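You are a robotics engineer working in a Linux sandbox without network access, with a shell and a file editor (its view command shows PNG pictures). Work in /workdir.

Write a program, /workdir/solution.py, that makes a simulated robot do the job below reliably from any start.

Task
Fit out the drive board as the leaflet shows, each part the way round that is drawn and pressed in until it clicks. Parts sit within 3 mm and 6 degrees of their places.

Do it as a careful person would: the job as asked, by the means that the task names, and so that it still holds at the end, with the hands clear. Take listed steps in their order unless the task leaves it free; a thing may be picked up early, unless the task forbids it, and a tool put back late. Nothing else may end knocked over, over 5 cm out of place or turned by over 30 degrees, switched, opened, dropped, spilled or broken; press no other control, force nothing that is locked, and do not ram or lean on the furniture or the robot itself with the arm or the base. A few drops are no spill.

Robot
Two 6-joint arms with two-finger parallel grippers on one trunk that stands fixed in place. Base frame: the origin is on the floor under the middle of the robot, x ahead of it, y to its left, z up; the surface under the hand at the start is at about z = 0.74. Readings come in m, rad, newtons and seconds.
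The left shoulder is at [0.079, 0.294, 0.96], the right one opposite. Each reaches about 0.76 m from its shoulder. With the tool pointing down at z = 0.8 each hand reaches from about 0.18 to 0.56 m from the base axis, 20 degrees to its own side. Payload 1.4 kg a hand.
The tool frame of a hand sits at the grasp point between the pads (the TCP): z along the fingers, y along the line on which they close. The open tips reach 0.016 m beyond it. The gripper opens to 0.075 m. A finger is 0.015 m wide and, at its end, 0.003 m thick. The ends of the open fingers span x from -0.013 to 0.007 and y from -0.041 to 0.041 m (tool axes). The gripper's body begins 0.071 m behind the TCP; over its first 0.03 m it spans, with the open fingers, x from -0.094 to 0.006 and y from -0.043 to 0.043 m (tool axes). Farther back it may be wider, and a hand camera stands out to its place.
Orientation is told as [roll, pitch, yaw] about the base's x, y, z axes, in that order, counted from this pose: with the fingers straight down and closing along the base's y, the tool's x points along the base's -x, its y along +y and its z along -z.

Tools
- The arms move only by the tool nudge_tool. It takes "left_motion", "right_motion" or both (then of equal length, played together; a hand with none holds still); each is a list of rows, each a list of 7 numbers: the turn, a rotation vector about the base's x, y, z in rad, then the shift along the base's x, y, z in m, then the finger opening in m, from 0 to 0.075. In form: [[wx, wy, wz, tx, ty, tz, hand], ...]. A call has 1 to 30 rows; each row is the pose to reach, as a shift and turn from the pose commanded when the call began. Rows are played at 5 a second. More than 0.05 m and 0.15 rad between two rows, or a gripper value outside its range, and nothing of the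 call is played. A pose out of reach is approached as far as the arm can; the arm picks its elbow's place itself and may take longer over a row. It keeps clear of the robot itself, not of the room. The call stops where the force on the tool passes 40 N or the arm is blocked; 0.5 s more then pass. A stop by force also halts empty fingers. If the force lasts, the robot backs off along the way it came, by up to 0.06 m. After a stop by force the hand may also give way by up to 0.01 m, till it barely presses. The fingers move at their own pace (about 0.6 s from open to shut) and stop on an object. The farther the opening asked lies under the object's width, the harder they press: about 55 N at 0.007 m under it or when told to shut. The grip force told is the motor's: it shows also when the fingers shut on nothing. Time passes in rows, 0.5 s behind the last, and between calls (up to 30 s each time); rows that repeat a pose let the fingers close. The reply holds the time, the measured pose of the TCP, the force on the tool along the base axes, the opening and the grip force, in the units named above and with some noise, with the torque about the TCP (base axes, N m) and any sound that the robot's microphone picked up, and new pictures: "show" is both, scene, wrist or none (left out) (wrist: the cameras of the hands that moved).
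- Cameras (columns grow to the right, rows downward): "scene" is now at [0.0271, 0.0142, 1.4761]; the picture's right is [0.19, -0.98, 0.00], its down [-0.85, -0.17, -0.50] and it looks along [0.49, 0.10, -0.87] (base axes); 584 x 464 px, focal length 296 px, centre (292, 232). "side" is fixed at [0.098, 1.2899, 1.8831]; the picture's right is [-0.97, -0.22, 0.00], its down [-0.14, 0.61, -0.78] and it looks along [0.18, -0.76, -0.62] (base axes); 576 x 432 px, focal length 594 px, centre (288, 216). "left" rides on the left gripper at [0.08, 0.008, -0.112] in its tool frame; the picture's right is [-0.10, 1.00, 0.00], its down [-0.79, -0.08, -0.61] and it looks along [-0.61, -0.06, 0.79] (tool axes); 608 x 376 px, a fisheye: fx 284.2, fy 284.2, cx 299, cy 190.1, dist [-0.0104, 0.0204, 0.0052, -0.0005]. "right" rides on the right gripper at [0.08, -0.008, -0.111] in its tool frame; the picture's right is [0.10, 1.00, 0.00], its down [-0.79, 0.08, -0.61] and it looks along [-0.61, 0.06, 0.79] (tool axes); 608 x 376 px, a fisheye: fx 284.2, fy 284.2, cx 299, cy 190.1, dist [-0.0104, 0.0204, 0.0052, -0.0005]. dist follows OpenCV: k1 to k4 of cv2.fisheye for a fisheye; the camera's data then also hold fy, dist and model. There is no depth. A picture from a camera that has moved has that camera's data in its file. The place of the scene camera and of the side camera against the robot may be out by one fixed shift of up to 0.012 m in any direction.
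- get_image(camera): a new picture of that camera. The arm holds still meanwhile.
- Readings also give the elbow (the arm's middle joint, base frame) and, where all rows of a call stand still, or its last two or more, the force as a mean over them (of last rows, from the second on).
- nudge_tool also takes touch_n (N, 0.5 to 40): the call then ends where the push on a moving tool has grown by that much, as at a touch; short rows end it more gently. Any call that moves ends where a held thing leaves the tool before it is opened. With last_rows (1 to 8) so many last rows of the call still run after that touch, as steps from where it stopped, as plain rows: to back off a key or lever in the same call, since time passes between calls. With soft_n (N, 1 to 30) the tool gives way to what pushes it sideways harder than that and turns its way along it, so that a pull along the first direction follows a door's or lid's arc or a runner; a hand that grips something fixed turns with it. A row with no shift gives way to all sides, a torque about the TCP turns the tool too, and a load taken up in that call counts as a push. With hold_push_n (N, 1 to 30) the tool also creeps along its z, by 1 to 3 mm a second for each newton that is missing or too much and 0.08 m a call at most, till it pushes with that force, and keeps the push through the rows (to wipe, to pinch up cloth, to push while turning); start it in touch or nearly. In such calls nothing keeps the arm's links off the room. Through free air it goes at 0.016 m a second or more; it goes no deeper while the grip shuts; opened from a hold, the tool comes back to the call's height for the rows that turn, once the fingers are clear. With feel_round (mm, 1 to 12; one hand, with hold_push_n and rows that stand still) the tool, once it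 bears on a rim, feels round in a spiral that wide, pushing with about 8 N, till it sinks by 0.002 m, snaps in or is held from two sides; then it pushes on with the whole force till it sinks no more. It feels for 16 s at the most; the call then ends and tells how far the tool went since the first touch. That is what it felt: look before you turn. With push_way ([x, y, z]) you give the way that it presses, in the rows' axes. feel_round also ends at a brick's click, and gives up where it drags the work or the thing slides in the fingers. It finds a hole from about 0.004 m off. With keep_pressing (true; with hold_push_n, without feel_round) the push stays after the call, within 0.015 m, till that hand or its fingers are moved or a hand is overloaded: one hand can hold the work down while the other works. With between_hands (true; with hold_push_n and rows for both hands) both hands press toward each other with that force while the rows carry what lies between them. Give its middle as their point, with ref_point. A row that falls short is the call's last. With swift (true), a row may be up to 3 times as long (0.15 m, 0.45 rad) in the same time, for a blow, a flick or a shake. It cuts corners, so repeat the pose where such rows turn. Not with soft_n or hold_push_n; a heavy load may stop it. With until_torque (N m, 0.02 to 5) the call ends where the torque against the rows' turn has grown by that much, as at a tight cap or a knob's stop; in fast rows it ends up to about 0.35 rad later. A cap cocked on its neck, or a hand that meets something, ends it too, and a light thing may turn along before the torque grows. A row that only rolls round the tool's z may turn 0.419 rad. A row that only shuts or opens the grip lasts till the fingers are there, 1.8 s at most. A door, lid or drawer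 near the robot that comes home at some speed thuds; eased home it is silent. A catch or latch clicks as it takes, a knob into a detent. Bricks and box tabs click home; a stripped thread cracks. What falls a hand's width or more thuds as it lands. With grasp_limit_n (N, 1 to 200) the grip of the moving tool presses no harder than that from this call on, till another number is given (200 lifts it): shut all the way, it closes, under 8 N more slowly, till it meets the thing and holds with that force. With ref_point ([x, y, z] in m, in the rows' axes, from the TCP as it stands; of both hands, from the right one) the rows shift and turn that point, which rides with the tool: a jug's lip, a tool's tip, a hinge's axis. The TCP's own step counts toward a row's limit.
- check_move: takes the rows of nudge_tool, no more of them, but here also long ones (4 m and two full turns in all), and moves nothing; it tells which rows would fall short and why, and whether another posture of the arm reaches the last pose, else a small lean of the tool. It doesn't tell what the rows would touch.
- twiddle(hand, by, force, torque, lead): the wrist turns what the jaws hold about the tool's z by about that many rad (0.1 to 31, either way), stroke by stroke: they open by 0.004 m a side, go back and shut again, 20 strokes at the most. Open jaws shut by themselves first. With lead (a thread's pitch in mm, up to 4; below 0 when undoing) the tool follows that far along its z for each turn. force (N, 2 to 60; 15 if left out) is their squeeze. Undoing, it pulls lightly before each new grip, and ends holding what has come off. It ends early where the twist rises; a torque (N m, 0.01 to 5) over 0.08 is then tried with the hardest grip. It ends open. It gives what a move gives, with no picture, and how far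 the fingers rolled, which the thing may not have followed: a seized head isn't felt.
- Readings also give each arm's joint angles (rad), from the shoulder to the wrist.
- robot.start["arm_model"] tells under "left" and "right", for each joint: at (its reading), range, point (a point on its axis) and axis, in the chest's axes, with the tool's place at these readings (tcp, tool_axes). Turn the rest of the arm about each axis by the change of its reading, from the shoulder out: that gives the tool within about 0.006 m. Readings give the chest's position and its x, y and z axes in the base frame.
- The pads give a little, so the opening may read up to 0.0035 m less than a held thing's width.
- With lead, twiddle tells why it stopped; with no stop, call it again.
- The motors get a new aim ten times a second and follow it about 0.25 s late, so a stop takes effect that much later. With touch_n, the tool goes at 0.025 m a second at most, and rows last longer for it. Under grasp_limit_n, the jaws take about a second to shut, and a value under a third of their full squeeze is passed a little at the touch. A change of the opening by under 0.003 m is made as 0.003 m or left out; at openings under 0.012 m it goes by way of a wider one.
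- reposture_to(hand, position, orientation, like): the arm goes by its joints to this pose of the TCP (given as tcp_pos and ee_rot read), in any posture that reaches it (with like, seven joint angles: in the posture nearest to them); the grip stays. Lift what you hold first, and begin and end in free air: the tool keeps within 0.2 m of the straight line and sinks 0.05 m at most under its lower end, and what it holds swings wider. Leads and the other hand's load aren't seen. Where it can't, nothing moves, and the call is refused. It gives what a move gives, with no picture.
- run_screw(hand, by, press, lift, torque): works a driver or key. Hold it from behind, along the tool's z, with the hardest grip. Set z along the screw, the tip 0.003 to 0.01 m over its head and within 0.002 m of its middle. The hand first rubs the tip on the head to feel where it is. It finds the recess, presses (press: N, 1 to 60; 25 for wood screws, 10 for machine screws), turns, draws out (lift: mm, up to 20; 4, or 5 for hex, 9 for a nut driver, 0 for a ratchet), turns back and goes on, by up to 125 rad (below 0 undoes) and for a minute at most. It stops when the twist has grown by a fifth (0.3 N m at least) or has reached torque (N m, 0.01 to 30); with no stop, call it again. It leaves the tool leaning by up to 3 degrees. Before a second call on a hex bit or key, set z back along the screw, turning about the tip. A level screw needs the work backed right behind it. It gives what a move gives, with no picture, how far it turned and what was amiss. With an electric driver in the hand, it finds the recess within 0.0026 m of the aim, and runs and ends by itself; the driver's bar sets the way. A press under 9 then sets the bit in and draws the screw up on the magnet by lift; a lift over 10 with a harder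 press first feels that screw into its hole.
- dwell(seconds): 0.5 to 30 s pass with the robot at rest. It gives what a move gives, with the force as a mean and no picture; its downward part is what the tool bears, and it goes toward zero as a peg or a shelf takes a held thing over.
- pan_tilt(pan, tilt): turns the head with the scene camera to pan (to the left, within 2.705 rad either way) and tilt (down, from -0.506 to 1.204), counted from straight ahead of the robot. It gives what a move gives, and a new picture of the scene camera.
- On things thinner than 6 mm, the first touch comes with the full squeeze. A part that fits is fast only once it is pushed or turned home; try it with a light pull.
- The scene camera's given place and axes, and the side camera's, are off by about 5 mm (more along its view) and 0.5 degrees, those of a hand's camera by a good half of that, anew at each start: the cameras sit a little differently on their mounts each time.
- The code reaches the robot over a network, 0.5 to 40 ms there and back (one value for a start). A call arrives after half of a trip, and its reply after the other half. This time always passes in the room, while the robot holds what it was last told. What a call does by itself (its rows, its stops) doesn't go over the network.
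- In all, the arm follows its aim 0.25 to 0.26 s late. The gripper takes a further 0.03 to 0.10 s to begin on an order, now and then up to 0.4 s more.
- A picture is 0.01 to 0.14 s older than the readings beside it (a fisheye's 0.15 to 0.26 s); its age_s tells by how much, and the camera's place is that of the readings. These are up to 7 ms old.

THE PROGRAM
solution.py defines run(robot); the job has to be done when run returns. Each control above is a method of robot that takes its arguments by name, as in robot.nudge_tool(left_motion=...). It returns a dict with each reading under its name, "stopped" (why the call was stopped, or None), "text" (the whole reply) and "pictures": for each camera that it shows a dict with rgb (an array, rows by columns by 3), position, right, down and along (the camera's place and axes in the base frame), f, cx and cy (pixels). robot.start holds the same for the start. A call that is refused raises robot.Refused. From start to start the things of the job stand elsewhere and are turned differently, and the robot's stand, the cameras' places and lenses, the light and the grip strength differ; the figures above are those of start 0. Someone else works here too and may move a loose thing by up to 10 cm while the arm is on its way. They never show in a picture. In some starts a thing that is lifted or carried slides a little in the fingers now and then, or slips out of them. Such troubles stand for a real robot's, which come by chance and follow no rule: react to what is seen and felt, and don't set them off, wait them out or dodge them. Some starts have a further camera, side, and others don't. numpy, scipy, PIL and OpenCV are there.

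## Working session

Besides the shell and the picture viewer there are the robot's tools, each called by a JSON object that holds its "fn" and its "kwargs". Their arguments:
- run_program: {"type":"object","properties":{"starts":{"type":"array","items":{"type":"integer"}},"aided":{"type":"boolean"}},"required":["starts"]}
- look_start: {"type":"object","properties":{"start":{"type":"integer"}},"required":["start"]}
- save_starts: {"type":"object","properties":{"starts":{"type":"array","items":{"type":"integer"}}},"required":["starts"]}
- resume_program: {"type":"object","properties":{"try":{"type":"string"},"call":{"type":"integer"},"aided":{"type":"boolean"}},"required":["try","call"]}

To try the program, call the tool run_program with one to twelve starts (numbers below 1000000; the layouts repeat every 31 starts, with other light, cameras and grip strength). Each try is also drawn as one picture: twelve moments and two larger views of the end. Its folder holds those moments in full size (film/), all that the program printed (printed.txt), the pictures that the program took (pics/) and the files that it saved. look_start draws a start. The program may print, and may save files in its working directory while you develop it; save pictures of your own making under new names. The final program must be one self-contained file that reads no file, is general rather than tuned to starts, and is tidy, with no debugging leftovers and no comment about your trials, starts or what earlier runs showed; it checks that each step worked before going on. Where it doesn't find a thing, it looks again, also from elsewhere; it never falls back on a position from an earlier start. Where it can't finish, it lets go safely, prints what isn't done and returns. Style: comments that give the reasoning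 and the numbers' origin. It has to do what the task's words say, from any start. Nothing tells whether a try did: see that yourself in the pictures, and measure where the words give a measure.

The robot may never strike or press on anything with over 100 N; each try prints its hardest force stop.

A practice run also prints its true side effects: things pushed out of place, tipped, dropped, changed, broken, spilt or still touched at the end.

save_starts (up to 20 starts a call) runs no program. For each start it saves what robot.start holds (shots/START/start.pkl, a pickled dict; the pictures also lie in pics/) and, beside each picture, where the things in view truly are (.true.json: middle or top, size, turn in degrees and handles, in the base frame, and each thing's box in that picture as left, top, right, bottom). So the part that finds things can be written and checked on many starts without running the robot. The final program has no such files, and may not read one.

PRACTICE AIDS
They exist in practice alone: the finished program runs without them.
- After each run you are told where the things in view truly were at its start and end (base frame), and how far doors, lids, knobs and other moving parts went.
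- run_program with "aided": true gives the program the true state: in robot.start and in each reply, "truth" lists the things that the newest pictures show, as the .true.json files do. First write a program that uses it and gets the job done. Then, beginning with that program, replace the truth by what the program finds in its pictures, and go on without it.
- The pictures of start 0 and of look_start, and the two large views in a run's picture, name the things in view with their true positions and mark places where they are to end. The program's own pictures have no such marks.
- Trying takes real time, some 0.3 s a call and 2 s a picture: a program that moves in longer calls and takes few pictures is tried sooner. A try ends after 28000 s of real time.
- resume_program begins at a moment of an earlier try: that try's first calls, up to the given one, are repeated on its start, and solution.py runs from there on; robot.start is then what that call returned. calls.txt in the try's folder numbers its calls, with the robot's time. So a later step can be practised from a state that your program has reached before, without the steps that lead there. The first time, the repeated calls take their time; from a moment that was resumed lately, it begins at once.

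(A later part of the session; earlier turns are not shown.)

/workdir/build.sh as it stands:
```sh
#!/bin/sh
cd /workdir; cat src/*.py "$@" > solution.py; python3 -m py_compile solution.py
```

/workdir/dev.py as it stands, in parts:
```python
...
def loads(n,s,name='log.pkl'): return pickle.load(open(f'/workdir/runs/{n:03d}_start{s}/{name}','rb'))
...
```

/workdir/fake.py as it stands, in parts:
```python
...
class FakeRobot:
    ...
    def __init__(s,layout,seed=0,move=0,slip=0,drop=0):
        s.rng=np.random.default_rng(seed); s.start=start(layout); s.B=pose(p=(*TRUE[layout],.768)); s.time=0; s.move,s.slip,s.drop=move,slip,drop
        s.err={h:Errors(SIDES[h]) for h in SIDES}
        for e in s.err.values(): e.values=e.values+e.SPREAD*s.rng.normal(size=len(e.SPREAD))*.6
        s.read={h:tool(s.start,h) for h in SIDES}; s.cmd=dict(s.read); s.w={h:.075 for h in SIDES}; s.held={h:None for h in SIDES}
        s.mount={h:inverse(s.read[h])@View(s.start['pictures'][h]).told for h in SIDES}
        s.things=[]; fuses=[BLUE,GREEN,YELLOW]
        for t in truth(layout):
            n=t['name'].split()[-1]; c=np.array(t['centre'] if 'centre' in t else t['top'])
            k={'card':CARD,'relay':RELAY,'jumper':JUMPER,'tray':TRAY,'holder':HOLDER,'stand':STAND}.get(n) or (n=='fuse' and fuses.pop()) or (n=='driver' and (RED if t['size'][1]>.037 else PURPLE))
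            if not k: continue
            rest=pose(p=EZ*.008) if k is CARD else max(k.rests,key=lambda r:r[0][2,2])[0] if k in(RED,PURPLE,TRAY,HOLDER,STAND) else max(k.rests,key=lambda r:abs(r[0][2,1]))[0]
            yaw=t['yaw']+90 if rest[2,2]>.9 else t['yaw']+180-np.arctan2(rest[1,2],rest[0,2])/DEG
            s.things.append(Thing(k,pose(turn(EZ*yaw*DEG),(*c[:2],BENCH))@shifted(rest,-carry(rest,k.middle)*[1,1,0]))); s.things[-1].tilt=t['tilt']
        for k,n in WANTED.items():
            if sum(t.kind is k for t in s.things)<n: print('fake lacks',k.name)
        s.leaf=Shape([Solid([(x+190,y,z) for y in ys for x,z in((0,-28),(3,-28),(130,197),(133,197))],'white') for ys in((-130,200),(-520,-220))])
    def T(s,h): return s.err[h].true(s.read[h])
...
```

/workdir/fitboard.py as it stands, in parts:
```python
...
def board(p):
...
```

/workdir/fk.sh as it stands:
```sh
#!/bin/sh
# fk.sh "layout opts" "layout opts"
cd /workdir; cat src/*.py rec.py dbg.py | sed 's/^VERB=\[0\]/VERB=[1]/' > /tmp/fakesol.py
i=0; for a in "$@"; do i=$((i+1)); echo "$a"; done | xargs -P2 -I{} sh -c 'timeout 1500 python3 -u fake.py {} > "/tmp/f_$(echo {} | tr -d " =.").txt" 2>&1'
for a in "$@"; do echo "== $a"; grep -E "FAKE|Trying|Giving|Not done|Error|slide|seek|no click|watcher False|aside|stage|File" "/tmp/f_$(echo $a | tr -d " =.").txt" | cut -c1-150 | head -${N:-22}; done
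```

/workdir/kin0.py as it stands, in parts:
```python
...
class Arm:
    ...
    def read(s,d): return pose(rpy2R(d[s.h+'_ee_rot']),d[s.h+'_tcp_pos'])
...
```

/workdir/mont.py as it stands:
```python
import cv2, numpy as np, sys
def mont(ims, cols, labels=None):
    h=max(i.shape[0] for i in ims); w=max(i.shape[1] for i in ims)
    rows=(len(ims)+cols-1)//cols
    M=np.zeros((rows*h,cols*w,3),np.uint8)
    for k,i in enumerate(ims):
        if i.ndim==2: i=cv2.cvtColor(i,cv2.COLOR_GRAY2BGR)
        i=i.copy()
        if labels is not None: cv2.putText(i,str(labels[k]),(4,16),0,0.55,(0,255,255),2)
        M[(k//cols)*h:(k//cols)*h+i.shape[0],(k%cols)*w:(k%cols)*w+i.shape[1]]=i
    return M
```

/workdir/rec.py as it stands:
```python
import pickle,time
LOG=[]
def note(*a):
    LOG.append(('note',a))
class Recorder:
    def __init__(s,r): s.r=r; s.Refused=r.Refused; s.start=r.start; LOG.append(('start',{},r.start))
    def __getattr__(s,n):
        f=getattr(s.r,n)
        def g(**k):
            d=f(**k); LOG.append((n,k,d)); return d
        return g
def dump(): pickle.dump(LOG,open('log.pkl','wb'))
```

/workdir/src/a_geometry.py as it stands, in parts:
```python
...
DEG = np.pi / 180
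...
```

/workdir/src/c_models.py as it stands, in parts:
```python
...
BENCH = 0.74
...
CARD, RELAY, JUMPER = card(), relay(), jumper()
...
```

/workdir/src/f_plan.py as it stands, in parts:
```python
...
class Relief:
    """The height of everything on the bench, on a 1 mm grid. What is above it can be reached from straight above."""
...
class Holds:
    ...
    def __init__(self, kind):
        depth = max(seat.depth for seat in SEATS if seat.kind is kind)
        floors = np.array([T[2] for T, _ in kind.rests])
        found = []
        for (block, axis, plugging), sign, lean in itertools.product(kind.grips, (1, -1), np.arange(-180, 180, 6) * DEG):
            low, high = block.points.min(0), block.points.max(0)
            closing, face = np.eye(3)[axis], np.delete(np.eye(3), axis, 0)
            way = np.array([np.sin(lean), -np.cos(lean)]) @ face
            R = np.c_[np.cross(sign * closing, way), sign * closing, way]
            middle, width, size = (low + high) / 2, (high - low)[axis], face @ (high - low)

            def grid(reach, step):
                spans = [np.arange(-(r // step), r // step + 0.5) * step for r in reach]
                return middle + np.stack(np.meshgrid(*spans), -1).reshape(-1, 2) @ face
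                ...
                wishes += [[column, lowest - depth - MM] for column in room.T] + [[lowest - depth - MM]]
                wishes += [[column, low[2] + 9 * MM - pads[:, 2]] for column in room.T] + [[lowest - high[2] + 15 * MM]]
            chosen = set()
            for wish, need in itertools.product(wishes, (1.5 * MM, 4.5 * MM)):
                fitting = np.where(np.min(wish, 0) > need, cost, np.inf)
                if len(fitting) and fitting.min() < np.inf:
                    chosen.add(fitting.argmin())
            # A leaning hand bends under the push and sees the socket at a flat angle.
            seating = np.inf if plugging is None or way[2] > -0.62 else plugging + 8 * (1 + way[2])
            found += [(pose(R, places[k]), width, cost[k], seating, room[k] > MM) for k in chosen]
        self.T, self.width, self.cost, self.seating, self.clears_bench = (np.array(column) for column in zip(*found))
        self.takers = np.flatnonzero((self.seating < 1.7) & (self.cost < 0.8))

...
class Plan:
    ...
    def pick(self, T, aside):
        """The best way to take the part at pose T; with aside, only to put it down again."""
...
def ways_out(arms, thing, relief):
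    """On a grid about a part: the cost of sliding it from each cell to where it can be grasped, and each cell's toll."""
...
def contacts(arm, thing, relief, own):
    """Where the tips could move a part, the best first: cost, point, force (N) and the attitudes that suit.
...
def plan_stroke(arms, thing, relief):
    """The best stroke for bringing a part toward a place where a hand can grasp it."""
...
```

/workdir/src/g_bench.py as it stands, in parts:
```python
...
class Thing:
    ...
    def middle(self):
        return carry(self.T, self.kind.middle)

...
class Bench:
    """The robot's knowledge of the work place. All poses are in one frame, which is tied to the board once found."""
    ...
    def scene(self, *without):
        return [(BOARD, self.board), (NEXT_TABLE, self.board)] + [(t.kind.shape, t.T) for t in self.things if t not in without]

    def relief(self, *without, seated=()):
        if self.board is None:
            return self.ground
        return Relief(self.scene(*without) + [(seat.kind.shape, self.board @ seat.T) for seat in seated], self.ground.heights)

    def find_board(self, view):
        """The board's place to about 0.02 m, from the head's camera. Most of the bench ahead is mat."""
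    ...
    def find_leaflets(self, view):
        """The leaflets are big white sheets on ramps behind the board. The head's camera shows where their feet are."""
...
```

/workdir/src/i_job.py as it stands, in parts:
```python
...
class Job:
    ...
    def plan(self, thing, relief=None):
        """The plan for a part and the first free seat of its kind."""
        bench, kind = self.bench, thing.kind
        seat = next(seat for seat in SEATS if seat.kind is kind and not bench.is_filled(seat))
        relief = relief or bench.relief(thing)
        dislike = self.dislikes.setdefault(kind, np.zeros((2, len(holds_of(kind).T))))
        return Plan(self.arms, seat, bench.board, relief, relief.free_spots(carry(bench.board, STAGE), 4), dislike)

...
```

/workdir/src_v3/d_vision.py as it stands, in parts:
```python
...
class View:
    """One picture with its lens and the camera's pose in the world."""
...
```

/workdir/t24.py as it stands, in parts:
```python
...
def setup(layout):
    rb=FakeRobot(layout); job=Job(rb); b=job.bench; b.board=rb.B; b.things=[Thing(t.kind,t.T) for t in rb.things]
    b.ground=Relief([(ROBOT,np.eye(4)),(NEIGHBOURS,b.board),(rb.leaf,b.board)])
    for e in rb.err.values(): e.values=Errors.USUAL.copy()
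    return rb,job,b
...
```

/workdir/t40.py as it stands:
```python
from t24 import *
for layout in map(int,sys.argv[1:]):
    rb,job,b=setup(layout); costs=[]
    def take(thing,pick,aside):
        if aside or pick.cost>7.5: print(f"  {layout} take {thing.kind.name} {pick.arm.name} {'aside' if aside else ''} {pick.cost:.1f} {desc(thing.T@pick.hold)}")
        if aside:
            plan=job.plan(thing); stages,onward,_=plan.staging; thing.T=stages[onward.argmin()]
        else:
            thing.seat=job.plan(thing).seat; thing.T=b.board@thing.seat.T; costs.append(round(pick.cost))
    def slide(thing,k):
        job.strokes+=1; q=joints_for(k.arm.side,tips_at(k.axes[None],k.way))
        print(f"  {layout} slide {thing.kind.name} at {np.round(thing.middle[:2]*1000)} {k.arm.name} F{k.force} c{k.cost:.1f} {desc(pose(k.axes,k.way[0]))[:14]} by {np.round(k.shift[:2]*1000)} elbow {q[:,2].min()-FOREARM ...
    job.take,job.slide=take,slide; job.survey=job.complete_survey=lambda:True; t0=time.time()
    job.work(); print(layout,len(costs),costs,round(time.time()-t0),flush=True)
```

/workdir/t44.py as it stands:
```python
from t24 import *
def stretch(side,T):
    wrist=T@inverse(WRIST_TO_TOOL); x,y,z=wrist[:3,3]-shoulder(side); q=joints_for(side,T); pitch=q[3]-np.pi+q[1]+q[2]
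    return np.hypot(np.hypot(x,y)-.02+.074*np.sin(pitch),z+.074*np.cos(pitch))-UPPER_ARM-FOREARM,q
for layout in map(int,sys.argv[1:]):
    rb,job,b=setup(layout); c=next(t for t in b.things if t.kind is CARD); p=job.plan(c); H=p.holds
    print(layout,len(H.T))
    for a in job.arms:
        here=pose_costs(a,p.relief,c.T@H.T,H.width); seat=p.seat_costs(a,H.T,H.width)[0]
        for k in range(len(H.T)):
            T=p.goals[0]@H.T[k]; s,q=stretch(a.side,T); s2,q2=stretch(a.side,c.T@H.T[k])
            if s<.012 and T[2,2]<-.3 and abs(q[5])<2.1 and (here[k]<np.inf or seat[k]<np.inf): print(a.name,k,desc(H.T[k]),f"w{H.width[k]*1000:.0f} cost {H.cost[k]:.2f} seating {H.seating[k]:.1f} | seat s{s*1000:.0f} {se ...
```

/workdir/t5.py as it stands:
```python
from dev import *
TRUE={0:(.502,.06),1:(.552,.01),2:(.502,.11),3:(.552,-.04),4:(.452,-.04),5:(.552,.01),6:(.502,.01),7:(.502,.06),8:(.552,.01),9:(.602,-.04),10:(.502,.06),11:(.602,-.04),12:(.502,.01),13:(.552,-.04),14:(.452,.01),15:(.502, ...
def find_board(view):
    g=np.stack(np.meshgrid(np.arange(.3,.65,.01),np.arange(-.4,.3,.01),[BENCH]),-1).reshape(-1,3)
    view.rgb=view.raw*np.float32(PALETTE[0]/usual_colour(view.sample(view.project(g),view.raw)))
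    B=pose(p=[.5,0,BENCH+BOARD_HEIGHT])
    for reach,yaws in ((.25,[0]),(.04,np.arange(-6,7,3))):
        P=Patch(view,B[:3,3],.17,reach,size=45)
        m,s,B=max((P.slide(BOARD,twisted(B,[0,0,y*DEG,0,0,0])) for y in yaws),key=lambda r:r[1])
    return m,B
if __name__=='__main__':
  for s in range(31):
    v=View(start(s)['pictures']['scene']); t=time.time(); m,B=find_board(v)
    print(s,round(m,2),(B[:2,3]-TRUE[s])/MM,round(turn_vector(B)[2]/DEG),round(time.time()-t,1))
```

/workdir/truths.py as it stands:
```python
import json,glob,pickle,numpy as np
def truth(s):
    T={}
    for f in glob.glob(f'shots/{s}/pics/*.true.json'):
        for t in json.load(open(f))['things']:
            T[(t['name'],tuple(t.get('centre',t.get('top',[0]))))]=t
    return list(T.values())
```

```bash
cd /workdir; python3 - <<'E'
p='src/f_plan.py'; s=open(p).read()
s=s.replace('''        found = []
        for (block, axis, plugging), sign, lean in itertools.product(kind.grips, (1, -1), np.arange(-180, 180, 6) * DEG):
''','''        # The card's slot may be at the very edge of the reach, where each degree of lean counts.
        found, leans = [], np.arange(-180, 180, 3 if kind is CARD else 6) * DEG
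        for (block, axis, plugging), sign, lean in itertools.product(kind.grips, (1, -1), leans):
''')
s=s.replace("way[2] > -0.62","way[2] > -0.57")
open(p,'w').write(s)
E
cat dev.py | head -20; python3 t44.py 16 | cut -c1-170; cat > t46.py <<'E'
from t24 import *
rb,job,b=setup(22)
r=max((t for t in b.things if t.kind is RELAY),key=lambda t:t.middle[0]); print(r.middle,r.T)
for rem in (False,True):
    if rem:
        c=next(t for t in b.things if t.kind is CARD); b.things.remove(c)
    rel=b.relief(r); p=job.plan(r); k=p.pick(r.T,True); print('pick',k.cost)
    d,toll=ways_out(job.arms,r,rel)
    for i in range(36,10,-1): print(''.join('#' if toll[i,j]==np.inf else '0' if d[i,j]==0 else '?' if d[i,j]==np.inf else '.' if toll[i,j]==1 else ':' for j in range(50,10,-1)), d[i,30].round(1))
    own=Relief([(r.kind.shape,r.T)])
    for a in job.arms: print(a.name,[(round(o[0],1),np.round(o[1]*1000),o[2],len(o[3])) for o in contacts(a,r,rel,own)][:8])
    print(vars(plan_stroke(job.arms,r,rel)))
E
python3 t46.py
```

```text
import os
os.environ['OMP_NUM_THREADS']=os.environ['OPENBLAS_NUM_THREADS']='1'
import glob,pickle,time,sys
for _f in sorted(glob.glob('/workdir/src/*.py')): exec(compile(open(_f).read(),_f,'exec'))
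from mont import mont
from truths import truth
np.set_printoptions(precision=2,suppress=True,linewidth=200)
def load(n,name='log.pkl'): return pickle.load(open(glob.glob(f'/workdir/runs/{n:03d}_*/{name}')[0],'rb'))
def pic(d): return list(d['pictures'].values())[0]
def overlay(view,items,others=(),f=3,box=None,pad=14,gamma=.75):
    im=(255*(np.clip(view.rgb,0,255)/255)**gamma).astype(np.uint8)[...,::-1]
    Es=[Edges(view,s,T,others,2) for s,T in items]
    if box is None:
        uv=np.vstack([view.project(carry(T,s.corners)) for s,T in items]); box=(*(uv.min(0)-pad),*(uv.max(0)+pad))
    x0,y0,x1,y1=[int(v) for v in np.clip(box,0,[im.shape[1]-8,im.shape[0]-8,im.shape[1],im.shape[0]])]
    x1=max(x1,x0+8); y1=max(y1,y0+8)
    if f>20: f=f/max(x1-x0,y1-y0)
    im=cv2.resize(np.ascontiguousarray(im[y0:y1,x0:x1]),None,fx=f,fy=f,interpolation=cv2.INTER_CUBIC)
    for E,(s,T) in zip(Es,items):
        if not len(E.uv): continue
16 796
left 20 lean 33 az 0 close [0. 1. 0.] at [-18.   0.  44.] w44 cost 1.32 seating 1.3 | seat s-18 0.3 ease 0.23 | here s121 inf ease -0.30
left 21 lean 36 az 0 close [0. 1. 0.] at [-19.   0.  39.] w44 cost 1.23 seating 1.5 | seat s-30 0.1 ease 0.39 | here s116 inf ease -0.30
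left 22 lean 39 az 0 close [0. 1. 0.] at [-19.   0.  34.] w44 cost 1.28 seating 1.8 | seat s-42 0.0 ease 0.51 | here s111 inf ease -0.30
left 23 lean 42 az 0 close [0. 1. 0.] at [-19.   0.  35.] w44 cost 1.34 seating 2.1 | seat s-53 0.0 ease 0.62 | here s106 inf ease -0.30
left 24 lean 45 az 0 close [0. 1. 0.] at [-20.   0.  32.] w44 cost 1.99 seating 2.3 | seat s-64 0.0 ease 0.71 | here s102 inf ease -0.30
left 25 lean 48 az 0 close [0. 1. 0.] at [-20.   0.  36.] w44 cost 1.99 seating 2.6 | seat s-74 0.0 ease 0.79 | here s98 inf ease -0.30
left 26 lean 51 az 0 close [0. 1. 0.] at [-20.   0.  33.] w44 cost 2.19 seating 3.0 | seat s-85 0.0 ease 0.86 | here s93 inf ease -0.30
left 27 lean 54 az 0 close [0. 1. 0.] at [-21.   0.  32.] w44 cost 2.19 seating 3.3 | seat s-94 0.7 ease 0.93 | here s89 inf ease -0.30
left 28 lean 57 az 0 close [0. 1. 0.] at [-21.   0.  35.] w44 cost 2.47 seating inf | seat s-103 0.7 ease 0.99 | here s85 inf ease -0.30
left 32 lean 63 az 0 close [0. 1. 0.] at [-20.   0.  55.] w44 cost 2.45 seating inf | seat s-118 0.7 ease 1.08 | here s78 inf ease -0.30
right 24 lean 45 az 0 close [0. 1. 0.] at [-20.   0.  32.] w44 cost 1.99 seating 2.3 | seat s4 inf ease -0.30 | here s-137 0.0 ease 1.19
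right 25 lean 48 az 0 close [0. 1. 0.] at [-20.   0.  36.] w44 cost 1.99 seating 2.6 | seat s-5 inf ease -0.02 | here s-147 0.0 ease 1.25
right 26 lean 51 az 0 close [0. 1. 0.] at [-20.   0.  33.] w44 cost 2.19 seating 3.0 | seat s-15 0.4 ease 0.18 | here s-158 0.0 ease 1.17
right 27 lean 54 az 0 close [0. 1. 0.] at [-21.   0.  32.] w44 cost 2.19 seating 3.3 | seat s-23 0.8 ease 0.31 | here s-168 0.0 ease 1.07
right 28 lean 57 az 0 close [0. 1. 0.] at [-21.   0.  35.] w44 cost 2.47 seating inf | seat s-32 0.7 ease 0.41 | here s-177 0.7 ease 0.97
right 30 lean 60 az 0 close [0. 1. 0.] at [-20.   0.  34.] w44 cost 1.70 seating inf | seat s-39 inf ease 0.48 | here s-183 0.7 ease 0.87
right 31 lean 60 az 0 close [0. 1. 0.] at [-20.   0.  33.] w44 cost 1.82 seating inf | seat s-39 inf ease 0.48 | here s-183 0.7 ease 0.87
right 32 lean 63 az 0 close [0. 1. 0.] at [-20.   0.  55.] w44 cost 2.45 seating inf | seat s-46 0.7 ease 0.55 | here s-192 0.0 ease 0.83
right 37 lean 66 az 0 close [0. 1. 0.] at [-19.   0.  58.] w44 cost 2.45 seating inf | seat s-52 inf ease 0.60 | here s-198 0.0 ease 0.73
right 39 lean 69 az 0 close [0. 1. 0.] at [-19.   0.  57.] w44 cost 2.45 seating inf | seat s-58 inf ease 0.66 | here s-204 0.7 ease 0.63
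right 46 lean 72 az 0 close [0. 1. 0.] at [-19.   0.  57.] w44 cost 2.45 seating inf | seat s-64 inf ease 0.71 | here s-209 0.7 ease 0.52
[ 0.74 -0.26  0.75] [[-0.71 -0.    0.71  0.73]
 [ 0.71 -0.    0.71 -0.27]
 [ 0.    1.    0.    0.75]
 [ 0.    0.    0.    1.  ]]
pick inf
########....:########################### inf
######:.....:########################### inf
######:.....:########################### inf
######:.....:########################### inf
######:.....:########################### inf
######:.....:######???################## inf
######:.....:######???################## inf
#####::.....:######???################## inf
####::.......::######################### inf
::::...........::::::::::::::::::::::::: 7.0
###::................................... 5.2
#####::.0.....::::...................... 4.2
######::....::####:.......0...00000..... 3.8
#######:..::#######:....00000.00000.0... 2.8
#######:::#########::..00000000000000... 3.4
######::############:.000000000000000... 3.0
####################::0.0000000000000... 3.8
####################::000000000000000... 4.0
#####################:000000000000000... inf
#####################0000000000000000... inf
####################00000000000000000... 0.0
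##################0000000000000000000... 0.0
################000000000000000000000... 0.0
##############00000000000000000000000::: 0.0
############0000000000000000000000000::: 0.0
######::000000000000000000############## 0.0
left []
right [(np.float64(4.8), array([ 733., -255.,  767.]), 5, 40), (np.float64(5.2), array([ 731., -253.,  767.]), 5, 40), (np.float64(4.9), array([ 735., -248.,  767.]), 5, 40), (np.float64(4.4), array([ 738., -260.,  767.]), 5, 27), (np.float64(4.4), array([ 738., -250.,  767.]), 5, 23)]
{'cost': inf, 'arm': None, 'axes': None, 'way': None, 'force': 0, 'shift': None}
pick inf
########....:########################### inf
######:.....:########################### inf
######:.....:########################### inf
######:.....:########################### inf
######:.....:########################### inf
######:.....:######???################## inf
######:.....:######???################## inf
#####::.....:######???################## inf
####::.......::######################### inf
::::...........::::::::::::::::::::::::: 4.0
###::..........00....................... 2.0
#####:000...00000:...................... 1.0
######:0000000####00000...0...00000..... 0.0
#######00000#######0000000000.00000.0... 0.0
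#######000#########000000000000000000... 0.0
######:0############00000000000000000... 0.0
####################00000000000000000... 0.0
####################:0000000000000000... 2.0
#####################0000000000000000... inf
#####################0000000000000000... inf
####################00000000000000000... 0.0
##################0000000000000000000... 0.0
################000000000000000000000... 0.0
##############00000000000000000000000::: 0.0
############0000000000000000000000000::: 0.0
######::000000000000000000############## 0.0
left []
right [(np.float64(4.8), array([ 733., -255.,  767.]), 5, 40), (np.float64(4.9), array([ 735., -248.,  767.]), 5, 40), (np.float64(5.2), array([ 731., -253.,  767.]), 5, 40), (np.float64(4.4), array([ 738., -260.,  767.]), 5, 40), (np.float64(4.4), array([ 738., -250.,  767.]), 5, 40)]
{'cost': inf, 'arm': None, 'axes': None, 'way': None, 'force': 0, 'shift': None}
```

```bash
cd /workdir; ls shots/22 shots/22/pics; python3 - <<'E'
from t24 import *
for t in truth(22): print(t['name'],t.get('centre',t.get('top')),t.get('size'),t.get('yaw'),t.get('tilt'))
a=[cv2.resize(cv2.imread(f),None,fx=1.6,fy=1.6) for f in sorted(glob.glob('shots/22/pics/*scene.png')+glob.glob('shots/22/pics/*side.png'))]
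cv2.imwrite('v/a.png',mont(a,2))
E
```

```text
shots/22:
pics
start.pkl

shots/22/pics:
000_left.json
000_left.png
000_left.true.json
000_right.json
000_right.png
000_right.true.json
000_scene.json
000_scene.png
000_scene.true.json
000_side.json
000_side.png
000_side.true.json
processor card [0.642, -0.195, 0.776] [0.08, 0.012, 0.056] -65.0 1
motor driver [0.415, 0.165, 0.755] [0.03, 0.04, 0.031] -97.0 0
motor driver [0.496, -0.241, 0.755] [0.03, 0.04, 0.031] -179.0 0
motor driver [0.363, 0.088, 0.755] [0.03, 0.04, 0.031] -102.0 0
motor driver [0.34, -0.025, 0.753] [0.03, 0.034, 0.026] -144.0 0
motor driver [0.356, 0.255, 0.753] [0.03, 0.034, 0.026] 180.0 0
motor driver [0.382, -0.111, 0.753] [0.03, 0.034, 0.026] 176.0 0
blade fuse [0.678, -0.109, 0.745] [0.01, 0.03, 0.034] -112.0 88
blade fuse [0.483, 0.174, 0.746] [0.01, 0.03, 0.034] 81.0 88
blade fuse [0.335, 0.198, 0.745] [0.01, 0.03, 0.034] -122.0 88
plug-in relay [0.74, -0.258, 0.754] [0.028, 0.028, 0.036] -135.0 90
plug-in relay [0.413, -0.173, 0.754] [0.028, 0.028, 0.036] 139.0 90
loop jumper [0.403, -0.03, 0.747] [0.014, 0.022, 0.034] 163.0 90
fuse holder [0.545, 0.215, 0.75] [0.048, 0.184, 0.02] -90.0 0
scrap tray [0.505, -0.36, 0.754] [0.1, 0.15, 0.028] -90.0 0
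card stand [0.645, -0.194, 0.748] [0.084, 0.044, 0.016] -65.0 0
```

View /workdir/v/a.png

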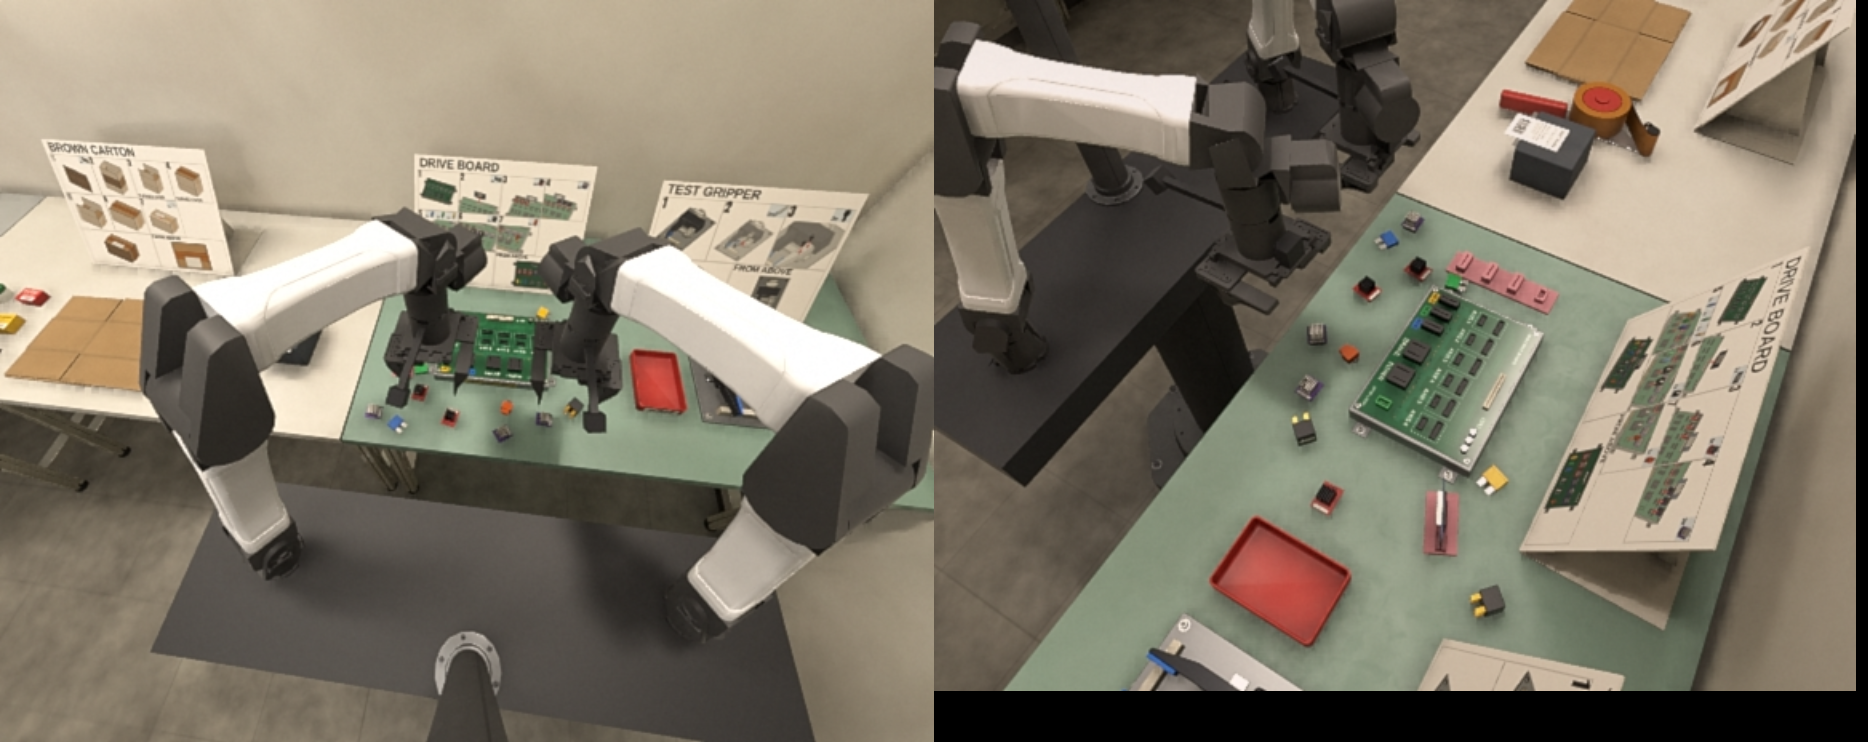

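```bash
cd /workdir; sed -n 20,80p dev.py; cat > t47.py <<'E'
from t26 import *
for s in (11,12,14,15,16,19,2,21,25,27,5,9):
    L=loads(12,s); e=next(e for e in L if e[0]=='pan_tilt'); v=View(e[2]['pictures']['scene']); b=Bench(); b.find_board(v); b.find_leaflets(v)
    H=b.ground.heights; i0=int((b.board[0,3]+.1+.1)*1000)
    out=[]
    for y in range(-420,281,35):
        j=int((b.board[1,3]+.9)*1000+y); col=H[i0:,j]>BENCH+.001; out.append(col.argmax()+100 if col.any() else 999)
    print(s,np.round(b.board[:2,3],3),' '.join(f'{o:3d}' for o in out))
print(' '*17,' '.join(f'{y:3d}' for y in range(-420,281,35)))
E
python3 t47.py
```

```text
        if not len(E.uv): continue
        w=E.match(T,1.)[1]
        for u,a in zip(E.uv,w):
            q=((u-[x0,y0]+.5)*f-.5)
            cv2.circle(im,(int(q[0]*8),int(q[1]*8)),8,(255,255,0) if a>.3 else (255,0,255),-1,cv2.LINE_AA,3)
    return im
R0=np.diag([-1.,1,-1])
def tool(d,h): return pose(Rotation.from_euler('xyz',d[h+'_ee_rot']).as_matrix()@R0,d[h+'_tcp_pos'])
def start(s): return pickle.load(open(f'/workdir/shots/{s}/start.pkl','rb'))
MOUNT0={'left':pose(Rotation.from_matrix([[-0.0975, -0.7867, -0.6096], [0.9952, -0.077, -0.0599], [0.0002, -0.6125, 0.7905]]).as_matrix(),[.0801,.00785,-.1111]),'right':pose(Rotation.from_matrix([[0.0974, -0.7868, -0.6095], [0.9952, 0.0771, 0.0595], [0.0002, -0.6124, 0.7905]]).as_matrix(),[.0801,-.00785,-.1107])}
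def mount_of(ds,h):
    vs=[View(d['pictures'][h],MOUNT0[h]) for d in ds]
    f=fit_edges(vs,both_fingers(.075),np.eye(4),stiffness(.05,3),(),(12,6,3))
    return inverse(f.T)@MOUNT0[h]
def hview(d,h,M,T=None):
    v=View(d['pictures'][h],T); v.hand=seen_hand(inverse(M),d[h+'_width']); return v
def loads(n,s,name='log.pkl'): return pickle.load(open(f'/workdir/runs/{n:03d}_start{s}/{name}','rb'))
KINDS={k.name:k for k in (TRAY,HOLDER,CARD,RED,PURPLE,BLUE,GREEN,YELLOW,JUMPER,RELAY,STAND)}
U=np.array([DEG]*3+[MM]*3)
def looks(n,s):
    L=loads(n,s); out=[]
    for i,e in enumerate(L):
        if e[0]=='note' and e[1][0]=='look':
            _,tag,h,T,M,gain,held,B,*more=e[1]; d=L[more[3]][2] if len(more)>3 else next(x for x in L[i::-1] if x[0]!='note')[2]
            v=View(d['pictures'][h],T,gain); v.hand=seen_hand(inverse(M),d[h+'_width']); v.tag,v.h,v.held,v.B,v.d,v.M,v.i=tag,h,held,B,d,M,i; out.append(v)
            v.t=d['time_s']
            if more:
                v.things=[(KINDS[n],T) for n,T in more[0]]; v.scene=[(BOARD,B)]+[(k.shape,T) for k,T in v.things]; v.other,v.other_held=more[1:3]; v.hand+=[(sh,inverse(v.T)@P) for sh,P in whole_hand(v.other,d[('left' if h=='right' else 'right')+'_width'])]
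    return out
def says(n,s,t0=0,t1=1e9,level=2):
    t=0
    for e in loads(n,s):
        if e[0]!='note': t=e[2].get('time_s',t)
        elif e[1][0]=='say' and t0<=t<=t1 and (len(e[1])<3 or e[1][2]<=level): print(e[1][1][:700])
def trace(n,s,word,t0,t1,h,near):
    for e in loads(n,s):
        if e[0]=='nudge_tool' and t0<=e[2]['time_s']<=t1:
            d=e[2]; ts=[t for t in d.get('truth',[]) if word in t['name']]
            t=min(ts,key=lambda t:np.linalg.norm(np.array(t['centre'])[:2]-near)) if ts else None
            print(round(d['time_s'],1),len(e[1].get(h+'_motion',[])),'P' if d['pictures'] else ' ',np.round(np.array(d[h+'_tcp_pos'])*1000,1),np.round(np.array(d[h+'_ee_rot'])/DEG,1),d[h+'_wrist_force'],d[h+'_width'],t and (t['centre'],t['yaw'],t['tilt']),d.get('heard') or '')
def true_of(v,kind,T,s):
    """True middle (in the program's frame) and tilt of the thing nearest to pose T."""
    from t5 import TRUE
    Bt=pose(p=(*TRUE[s%31],.768)); F=v.B@inverse(Bt); c=carry(T,kind.middle)
    ts=[t for t in v.d.get('truth',[]) if t['name'].split()[-1]==kind.name.split()[-1]]
    if not ts: return None
    t=min(ts,key=lambda t:np.linalg.norm(carry(F,t['centre'])-c))
    return carry(F,t['centre']),t['tilt'],t['yaw']
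11 [ 0.6  -0.04] 162 162 162 442 442 442 358 222 214 210 206 202 198 194 188 182 178 174 170 247 448
12 [0.49 0.01] 162 162 162 286 286 174 170 170 170 170 170 170 170 170 170 170 170 200 395 442 448
14 [0.46 0.01] 161 157 157 441 441 441 438 253 169 169 173 177 181 181 185 189 193 197 201 201 447
15 [0.51 0.05] 161 161 161 293 259 189 189 193 197 197 201 205 209 209 213 217 217 309 441 441 447
16 [0.55 0.06] 161 161 161 441 429 213 205 205 205 205 201 201 201 201 201 201 201 203 343 441 447
19 [0.5  0.02] 153 153 153 441 441 420 190 149 145 141 141 137 137 133 129 129 125 125 125 215 447
2 [0.49 0.11] 158 158 158 442 442 442 442 442 349 162 162 166 166 166 166 166 170 170 170 174 448
21 [ 0.49 -0.05] 158 158 158 442 442 442 442 352 218 214 206 202 198 194 190 186 182 174 170 170 448
25 [ 0.54 -0.04] 158 158 158 442 442 442 442 251 182 178 178 178 174 174 170 170 166 166 162 162 448
27 [ 0.55 -0.04] 162 162 162 442 442 354 200 182 182 182 182 186 186 186 190 190 190 190 194 376 448
5 [ 0.55 -0.01] 157 157 157 225 215 159 149 149 149 149 145 145 145 145 145 145 145 234 439 441 447
9 [ 0.59 -0.03] 154 154 154 206 206 202 194 194 190 186 182 178 174 174 166 166 319 442 442 442 448
                  -420 -385 -350 -315 -280 -245 -210 -175 -140 -105 -70 -35   0  35  70 105 140 175 210 245 280
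```

```bash
cd /workdir; sed -i 's/((-130,200),(-520,-220))/((-170,180),(-680,-335))/' fake.py; time N=30 ./fk.sh "22" "16 move=.1 slip=.02"
```

```text
Still running in the background as job /tmp/bash_jobs.1000/359c7974848a (pid 6394).
```

```bash
cat /tmp/bash_jobs.1000/359c7974848a/stdout /tmp/bash_jobs.1000/359c7974848a/stderr
```

```text
== 22
t44 slide yellow fuse at [ 670. -103.] right F5 lean 38 az 38 close [-0.9  0.2 -0.4] at [672. -99. 750.] by [ 12. -21.]
FAKE: bench hit 0.7385443467121923
FAKE: bench hit 0.7358061899545161
FAKE: board/leaflet hit 52.700000000000166
FAKE: bench hit 0.7358061899545161
FAKE: board/leaflet hit 52.90000000000017
FAKE: bench hit 0.7357881212258879
FAKE: bench hit 0.7357699916323736
FAKE: bench hit 0.7357517568592501
FAKE: bench hit 0.7357517568592501
t56 seek ['yellow fuse']
t181 stage lean 36 az 30 close [-0.5  0.9  0. ] at [349.  91. 772.]
t476 stage lean 50 az -60 close [0.9 0.5 0. ] at [ 325. -250.  758.]
t621 stage lean 54 az 60 close [-0.9  0.5  0. ] at [329. 160. 768.]
FAKE seated 13 time 770.900000000026 457.5488848686218
== 16 move=.1 slip=.02
t42 slide relay at [669.   2.] right F0 lean 44 az 56 close [-0.8 -0.2 -0.6] at [662.  24. 757.] by [ 17. -62.]
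t55 seek ['relay']
FAKE: moved relay
t71 slide relay at [680. -13.] right F0 lean 44 az 35 close [-0.7 -0.2 -0.7] at [679.  12. 757.] by [ -0. -64.]
t79 seek ['relay']
FAKE: moved relay
FAKE: moved relay
FAKE: moved relay
FAKE: slip
FAKE: moved green fuse
FAKE: moved green fuse
FAKE: moved green fuse
FAKE: moved green fuse
FAKE: moved red driver
FAKE: moved purple driver
Trying again: the red driver isn't where it was
  File "solution.py", line 1867, in refit
t175 seek ['red driver']
FAKE: moved red driver
Trying again: the red driver isn't where it was
  File "solution.py", line 1867, in refit
t181 seek ['red driver']
FAKE: moved red driver
FAKE: moved red driver
FAKE: moved red driver
FAKE: moved red driver
Trying again: the red driver isn't where it was
  File "solution.py", line 1867, in refit
t191 seek ['red driver']
FAKE: moved purple driver

real	13m2.378s
user	19m21.198s
sys	0m29.495s
```

```bash
cd /workdir; grep -E "FAKE|Trying|Giving|Not done|Error|slide|no click|watcher False|All parts" /tmp/f_16move1slip02.txt | grep -v moved | cut -c1-170 | tail -32; ./build.sh rec.py dbg.py; cp -r src src_v4
```

```text
Trying again: the purple driver isn't where it was
Trying again: the purple driver isn't where it was
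Trying again: the purple driver isn't where it was
Trying again: the purple driver isn't where it was
FAKE: slip
Trying again: the green fuse isn't where it was
Trying again: the right hand didn't get the relay as meant
FAKE: hit relay 779.6
FAKE: hit relay 779.8
FAKE: hit relay 780.5
FAKE: hit relay 781.2
FAKE: hit relay 781.4
FAKE: missed [-3.5 -0.7 10.2] 33.113687187973134
t832 no click relay
FAKE: bench hit 0.7366314010378521
FAKE: bench hit 0.7338196883763288
FAKE: bench hit 0.7310078727571464
FAKE: bench hit 0.7309926483341593
FAKE: bench hit 0.7259926485226496
FAKE: bench hit 0.7257765414117663
FAKE: bench hit 0.7257765414117663
FAKE: bench hit 0.7257765414117663
FAKE: bench hit 0.7357805763238294
Trying again: the relay isn't where it was
Trying again: the relay isn't where it was
Trying again: the right hand didn't get the relay as meant
FAKE: slip
FAKE: slip
Trying again: the relay isn't where it was
Trying again: the loop jumper isn't where it was
All parts are in and have clicked.
FAKE seated 13 time 1080.600000000073 780.4995994567871
```

```bash
cd /workdir; awk '/^t7[5-9][0-9]/{p=1} p{print} /^t9[0-4][0-9]/{if(c++>3)exit}' /tmp/f_16move1slip02.txt | grep -v -E "^ *(File|raise|~|\^|$)" | cut -c1-150 | head -70
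```

```text
t753 take relay right cost 2.7  at [366. -36. 753.]
t768 grasp right lean 0 az 180 close [ 0.7  0.7 -0. ] at [373. -36. 758.] w 28.0/42.0
Trying again: the right hand didn't get the relay as meant
t768 TROUBLE ^^^^^^^^^^^^^^^^^^^^
Trouble: the right hand didn't get the relay as meant
t768 seek ['relay']
FAKE: moved relay
t777 take relay right cost 3.4  at [365. -23. 754.]
FAKE: moved relay
FAKE: hit relay 779.6
FAKE: hit relay 779.8
FAKE: hit relay 780.5
FAKE: hit relay 781.2
FAKE: hit relay 781.4
t783 grasp right lean 0 az 20 close [-0.8  0.6 -0. ] at [365. -19. 758.] w 28.0/27.3
t784 pass
t800 grasp left lean 49 az -43 close [-0.1  0.7 -0.7] at [289. -63. 864.] w 28.0/28.7
t806 plug brake left lean 12 az 0 close [0. 1. 0.] at [486.  61. 809.]
  watcher True eye [  13. -291.   94.] lean 50 az 90 close [-1.  0.  0.] at [494. -93. 864.]
  lined [ 0.  0.  0. -0.  0. -0.] looks 5
FAKE: missed [-3.5 -0.7 10.2] 33.113687187973134
t832 no click relay
  lined [-0.1  0.2 -0.  -0.2  0.  -0.1] looks 4
FAKE: bench hit 0.7366314010378521
FAKE: bench hit 0.7338196883763288
FAKE: bench hit 0.7310078727571464
FAKE: bench hit 0.7309926483341593
FAKE: bench hit 0.7259926485226496
FAKE: bench hit 0.7257765414117663
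FAKE: bench hit 0.7257765414117663
FAKE: bench hit 0.7257765414117663
FAKE: bench hit 0.7357805763238294
t850 take relay right cost 8.2  at [671. -93. 754.]
Trying again: the relay isn't where it was
t857 TROUBLE , line 2262, in _
    arm.go(shifted(arm.T, HOVER * EZ), step=0.012)
Trouble: the relay isn't where it was
t857 seek ['relay']
FAKE: moved relay
t869 take relay right cost 8.8  at [ 750. -205.  754.]
FAKE: moved relay
FAKE: moved relay
Trying again: the relay isn't where it was
t873 TROUBLE , line 2262, in _
    arm.go(shifted(arm.T, HOVER * EZ), step=0.012)
Trouble: the relay isn't where it was
t873 seek ['relay']
t878 take relay right cost 9.5  at [ 713. -190.  754.]
t888 grasp right lean 48 az 0 close [-0.  1. -0.] at [ 706. -190.  761.] w 42.0/56.0
Trying again: the right hand didn't get the relay as meant
t888 TROUBLE ^^^^^^^^^^^^^^^^^^^^
Trouble: the right hand didn't get the relay as meant
t888 seek ['relay']
FAKE: moved relay
t895 take relay right cost 7.6  at [ 695. -208.  754.]
t903 grasp right lean 42 az 27 close [-0.4  0.9  0. ] at [ 678. -216.  762.] w 28.0/26.3
t904 stage lean 42 az 90 close [-1. -0.  0.] at [ 329. -166.  762.]
FAKE: slip
FAKE: slip
t912 take relay right cost 3.0  at [ 329. -142.  754.]
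FAKE: moved relay
Trying again: the relay isn't where it was
t916 TROUBLE , line 2262, in _
    arm.go(shifted(arm.T, HOVER * EZ), step=0.012)
Trouble: the relay isn't where it was
t916 seek ['relay']
```

```bash
cd /workdir; nohup sh -c 'for l in 22 16 0 2 6 7 10 12 15 18 19 21 23 26 28 29 30; do python3 t40.py $l; done' > /tmp/t40.txt 2>&1 &
```

```text
(no output)
```

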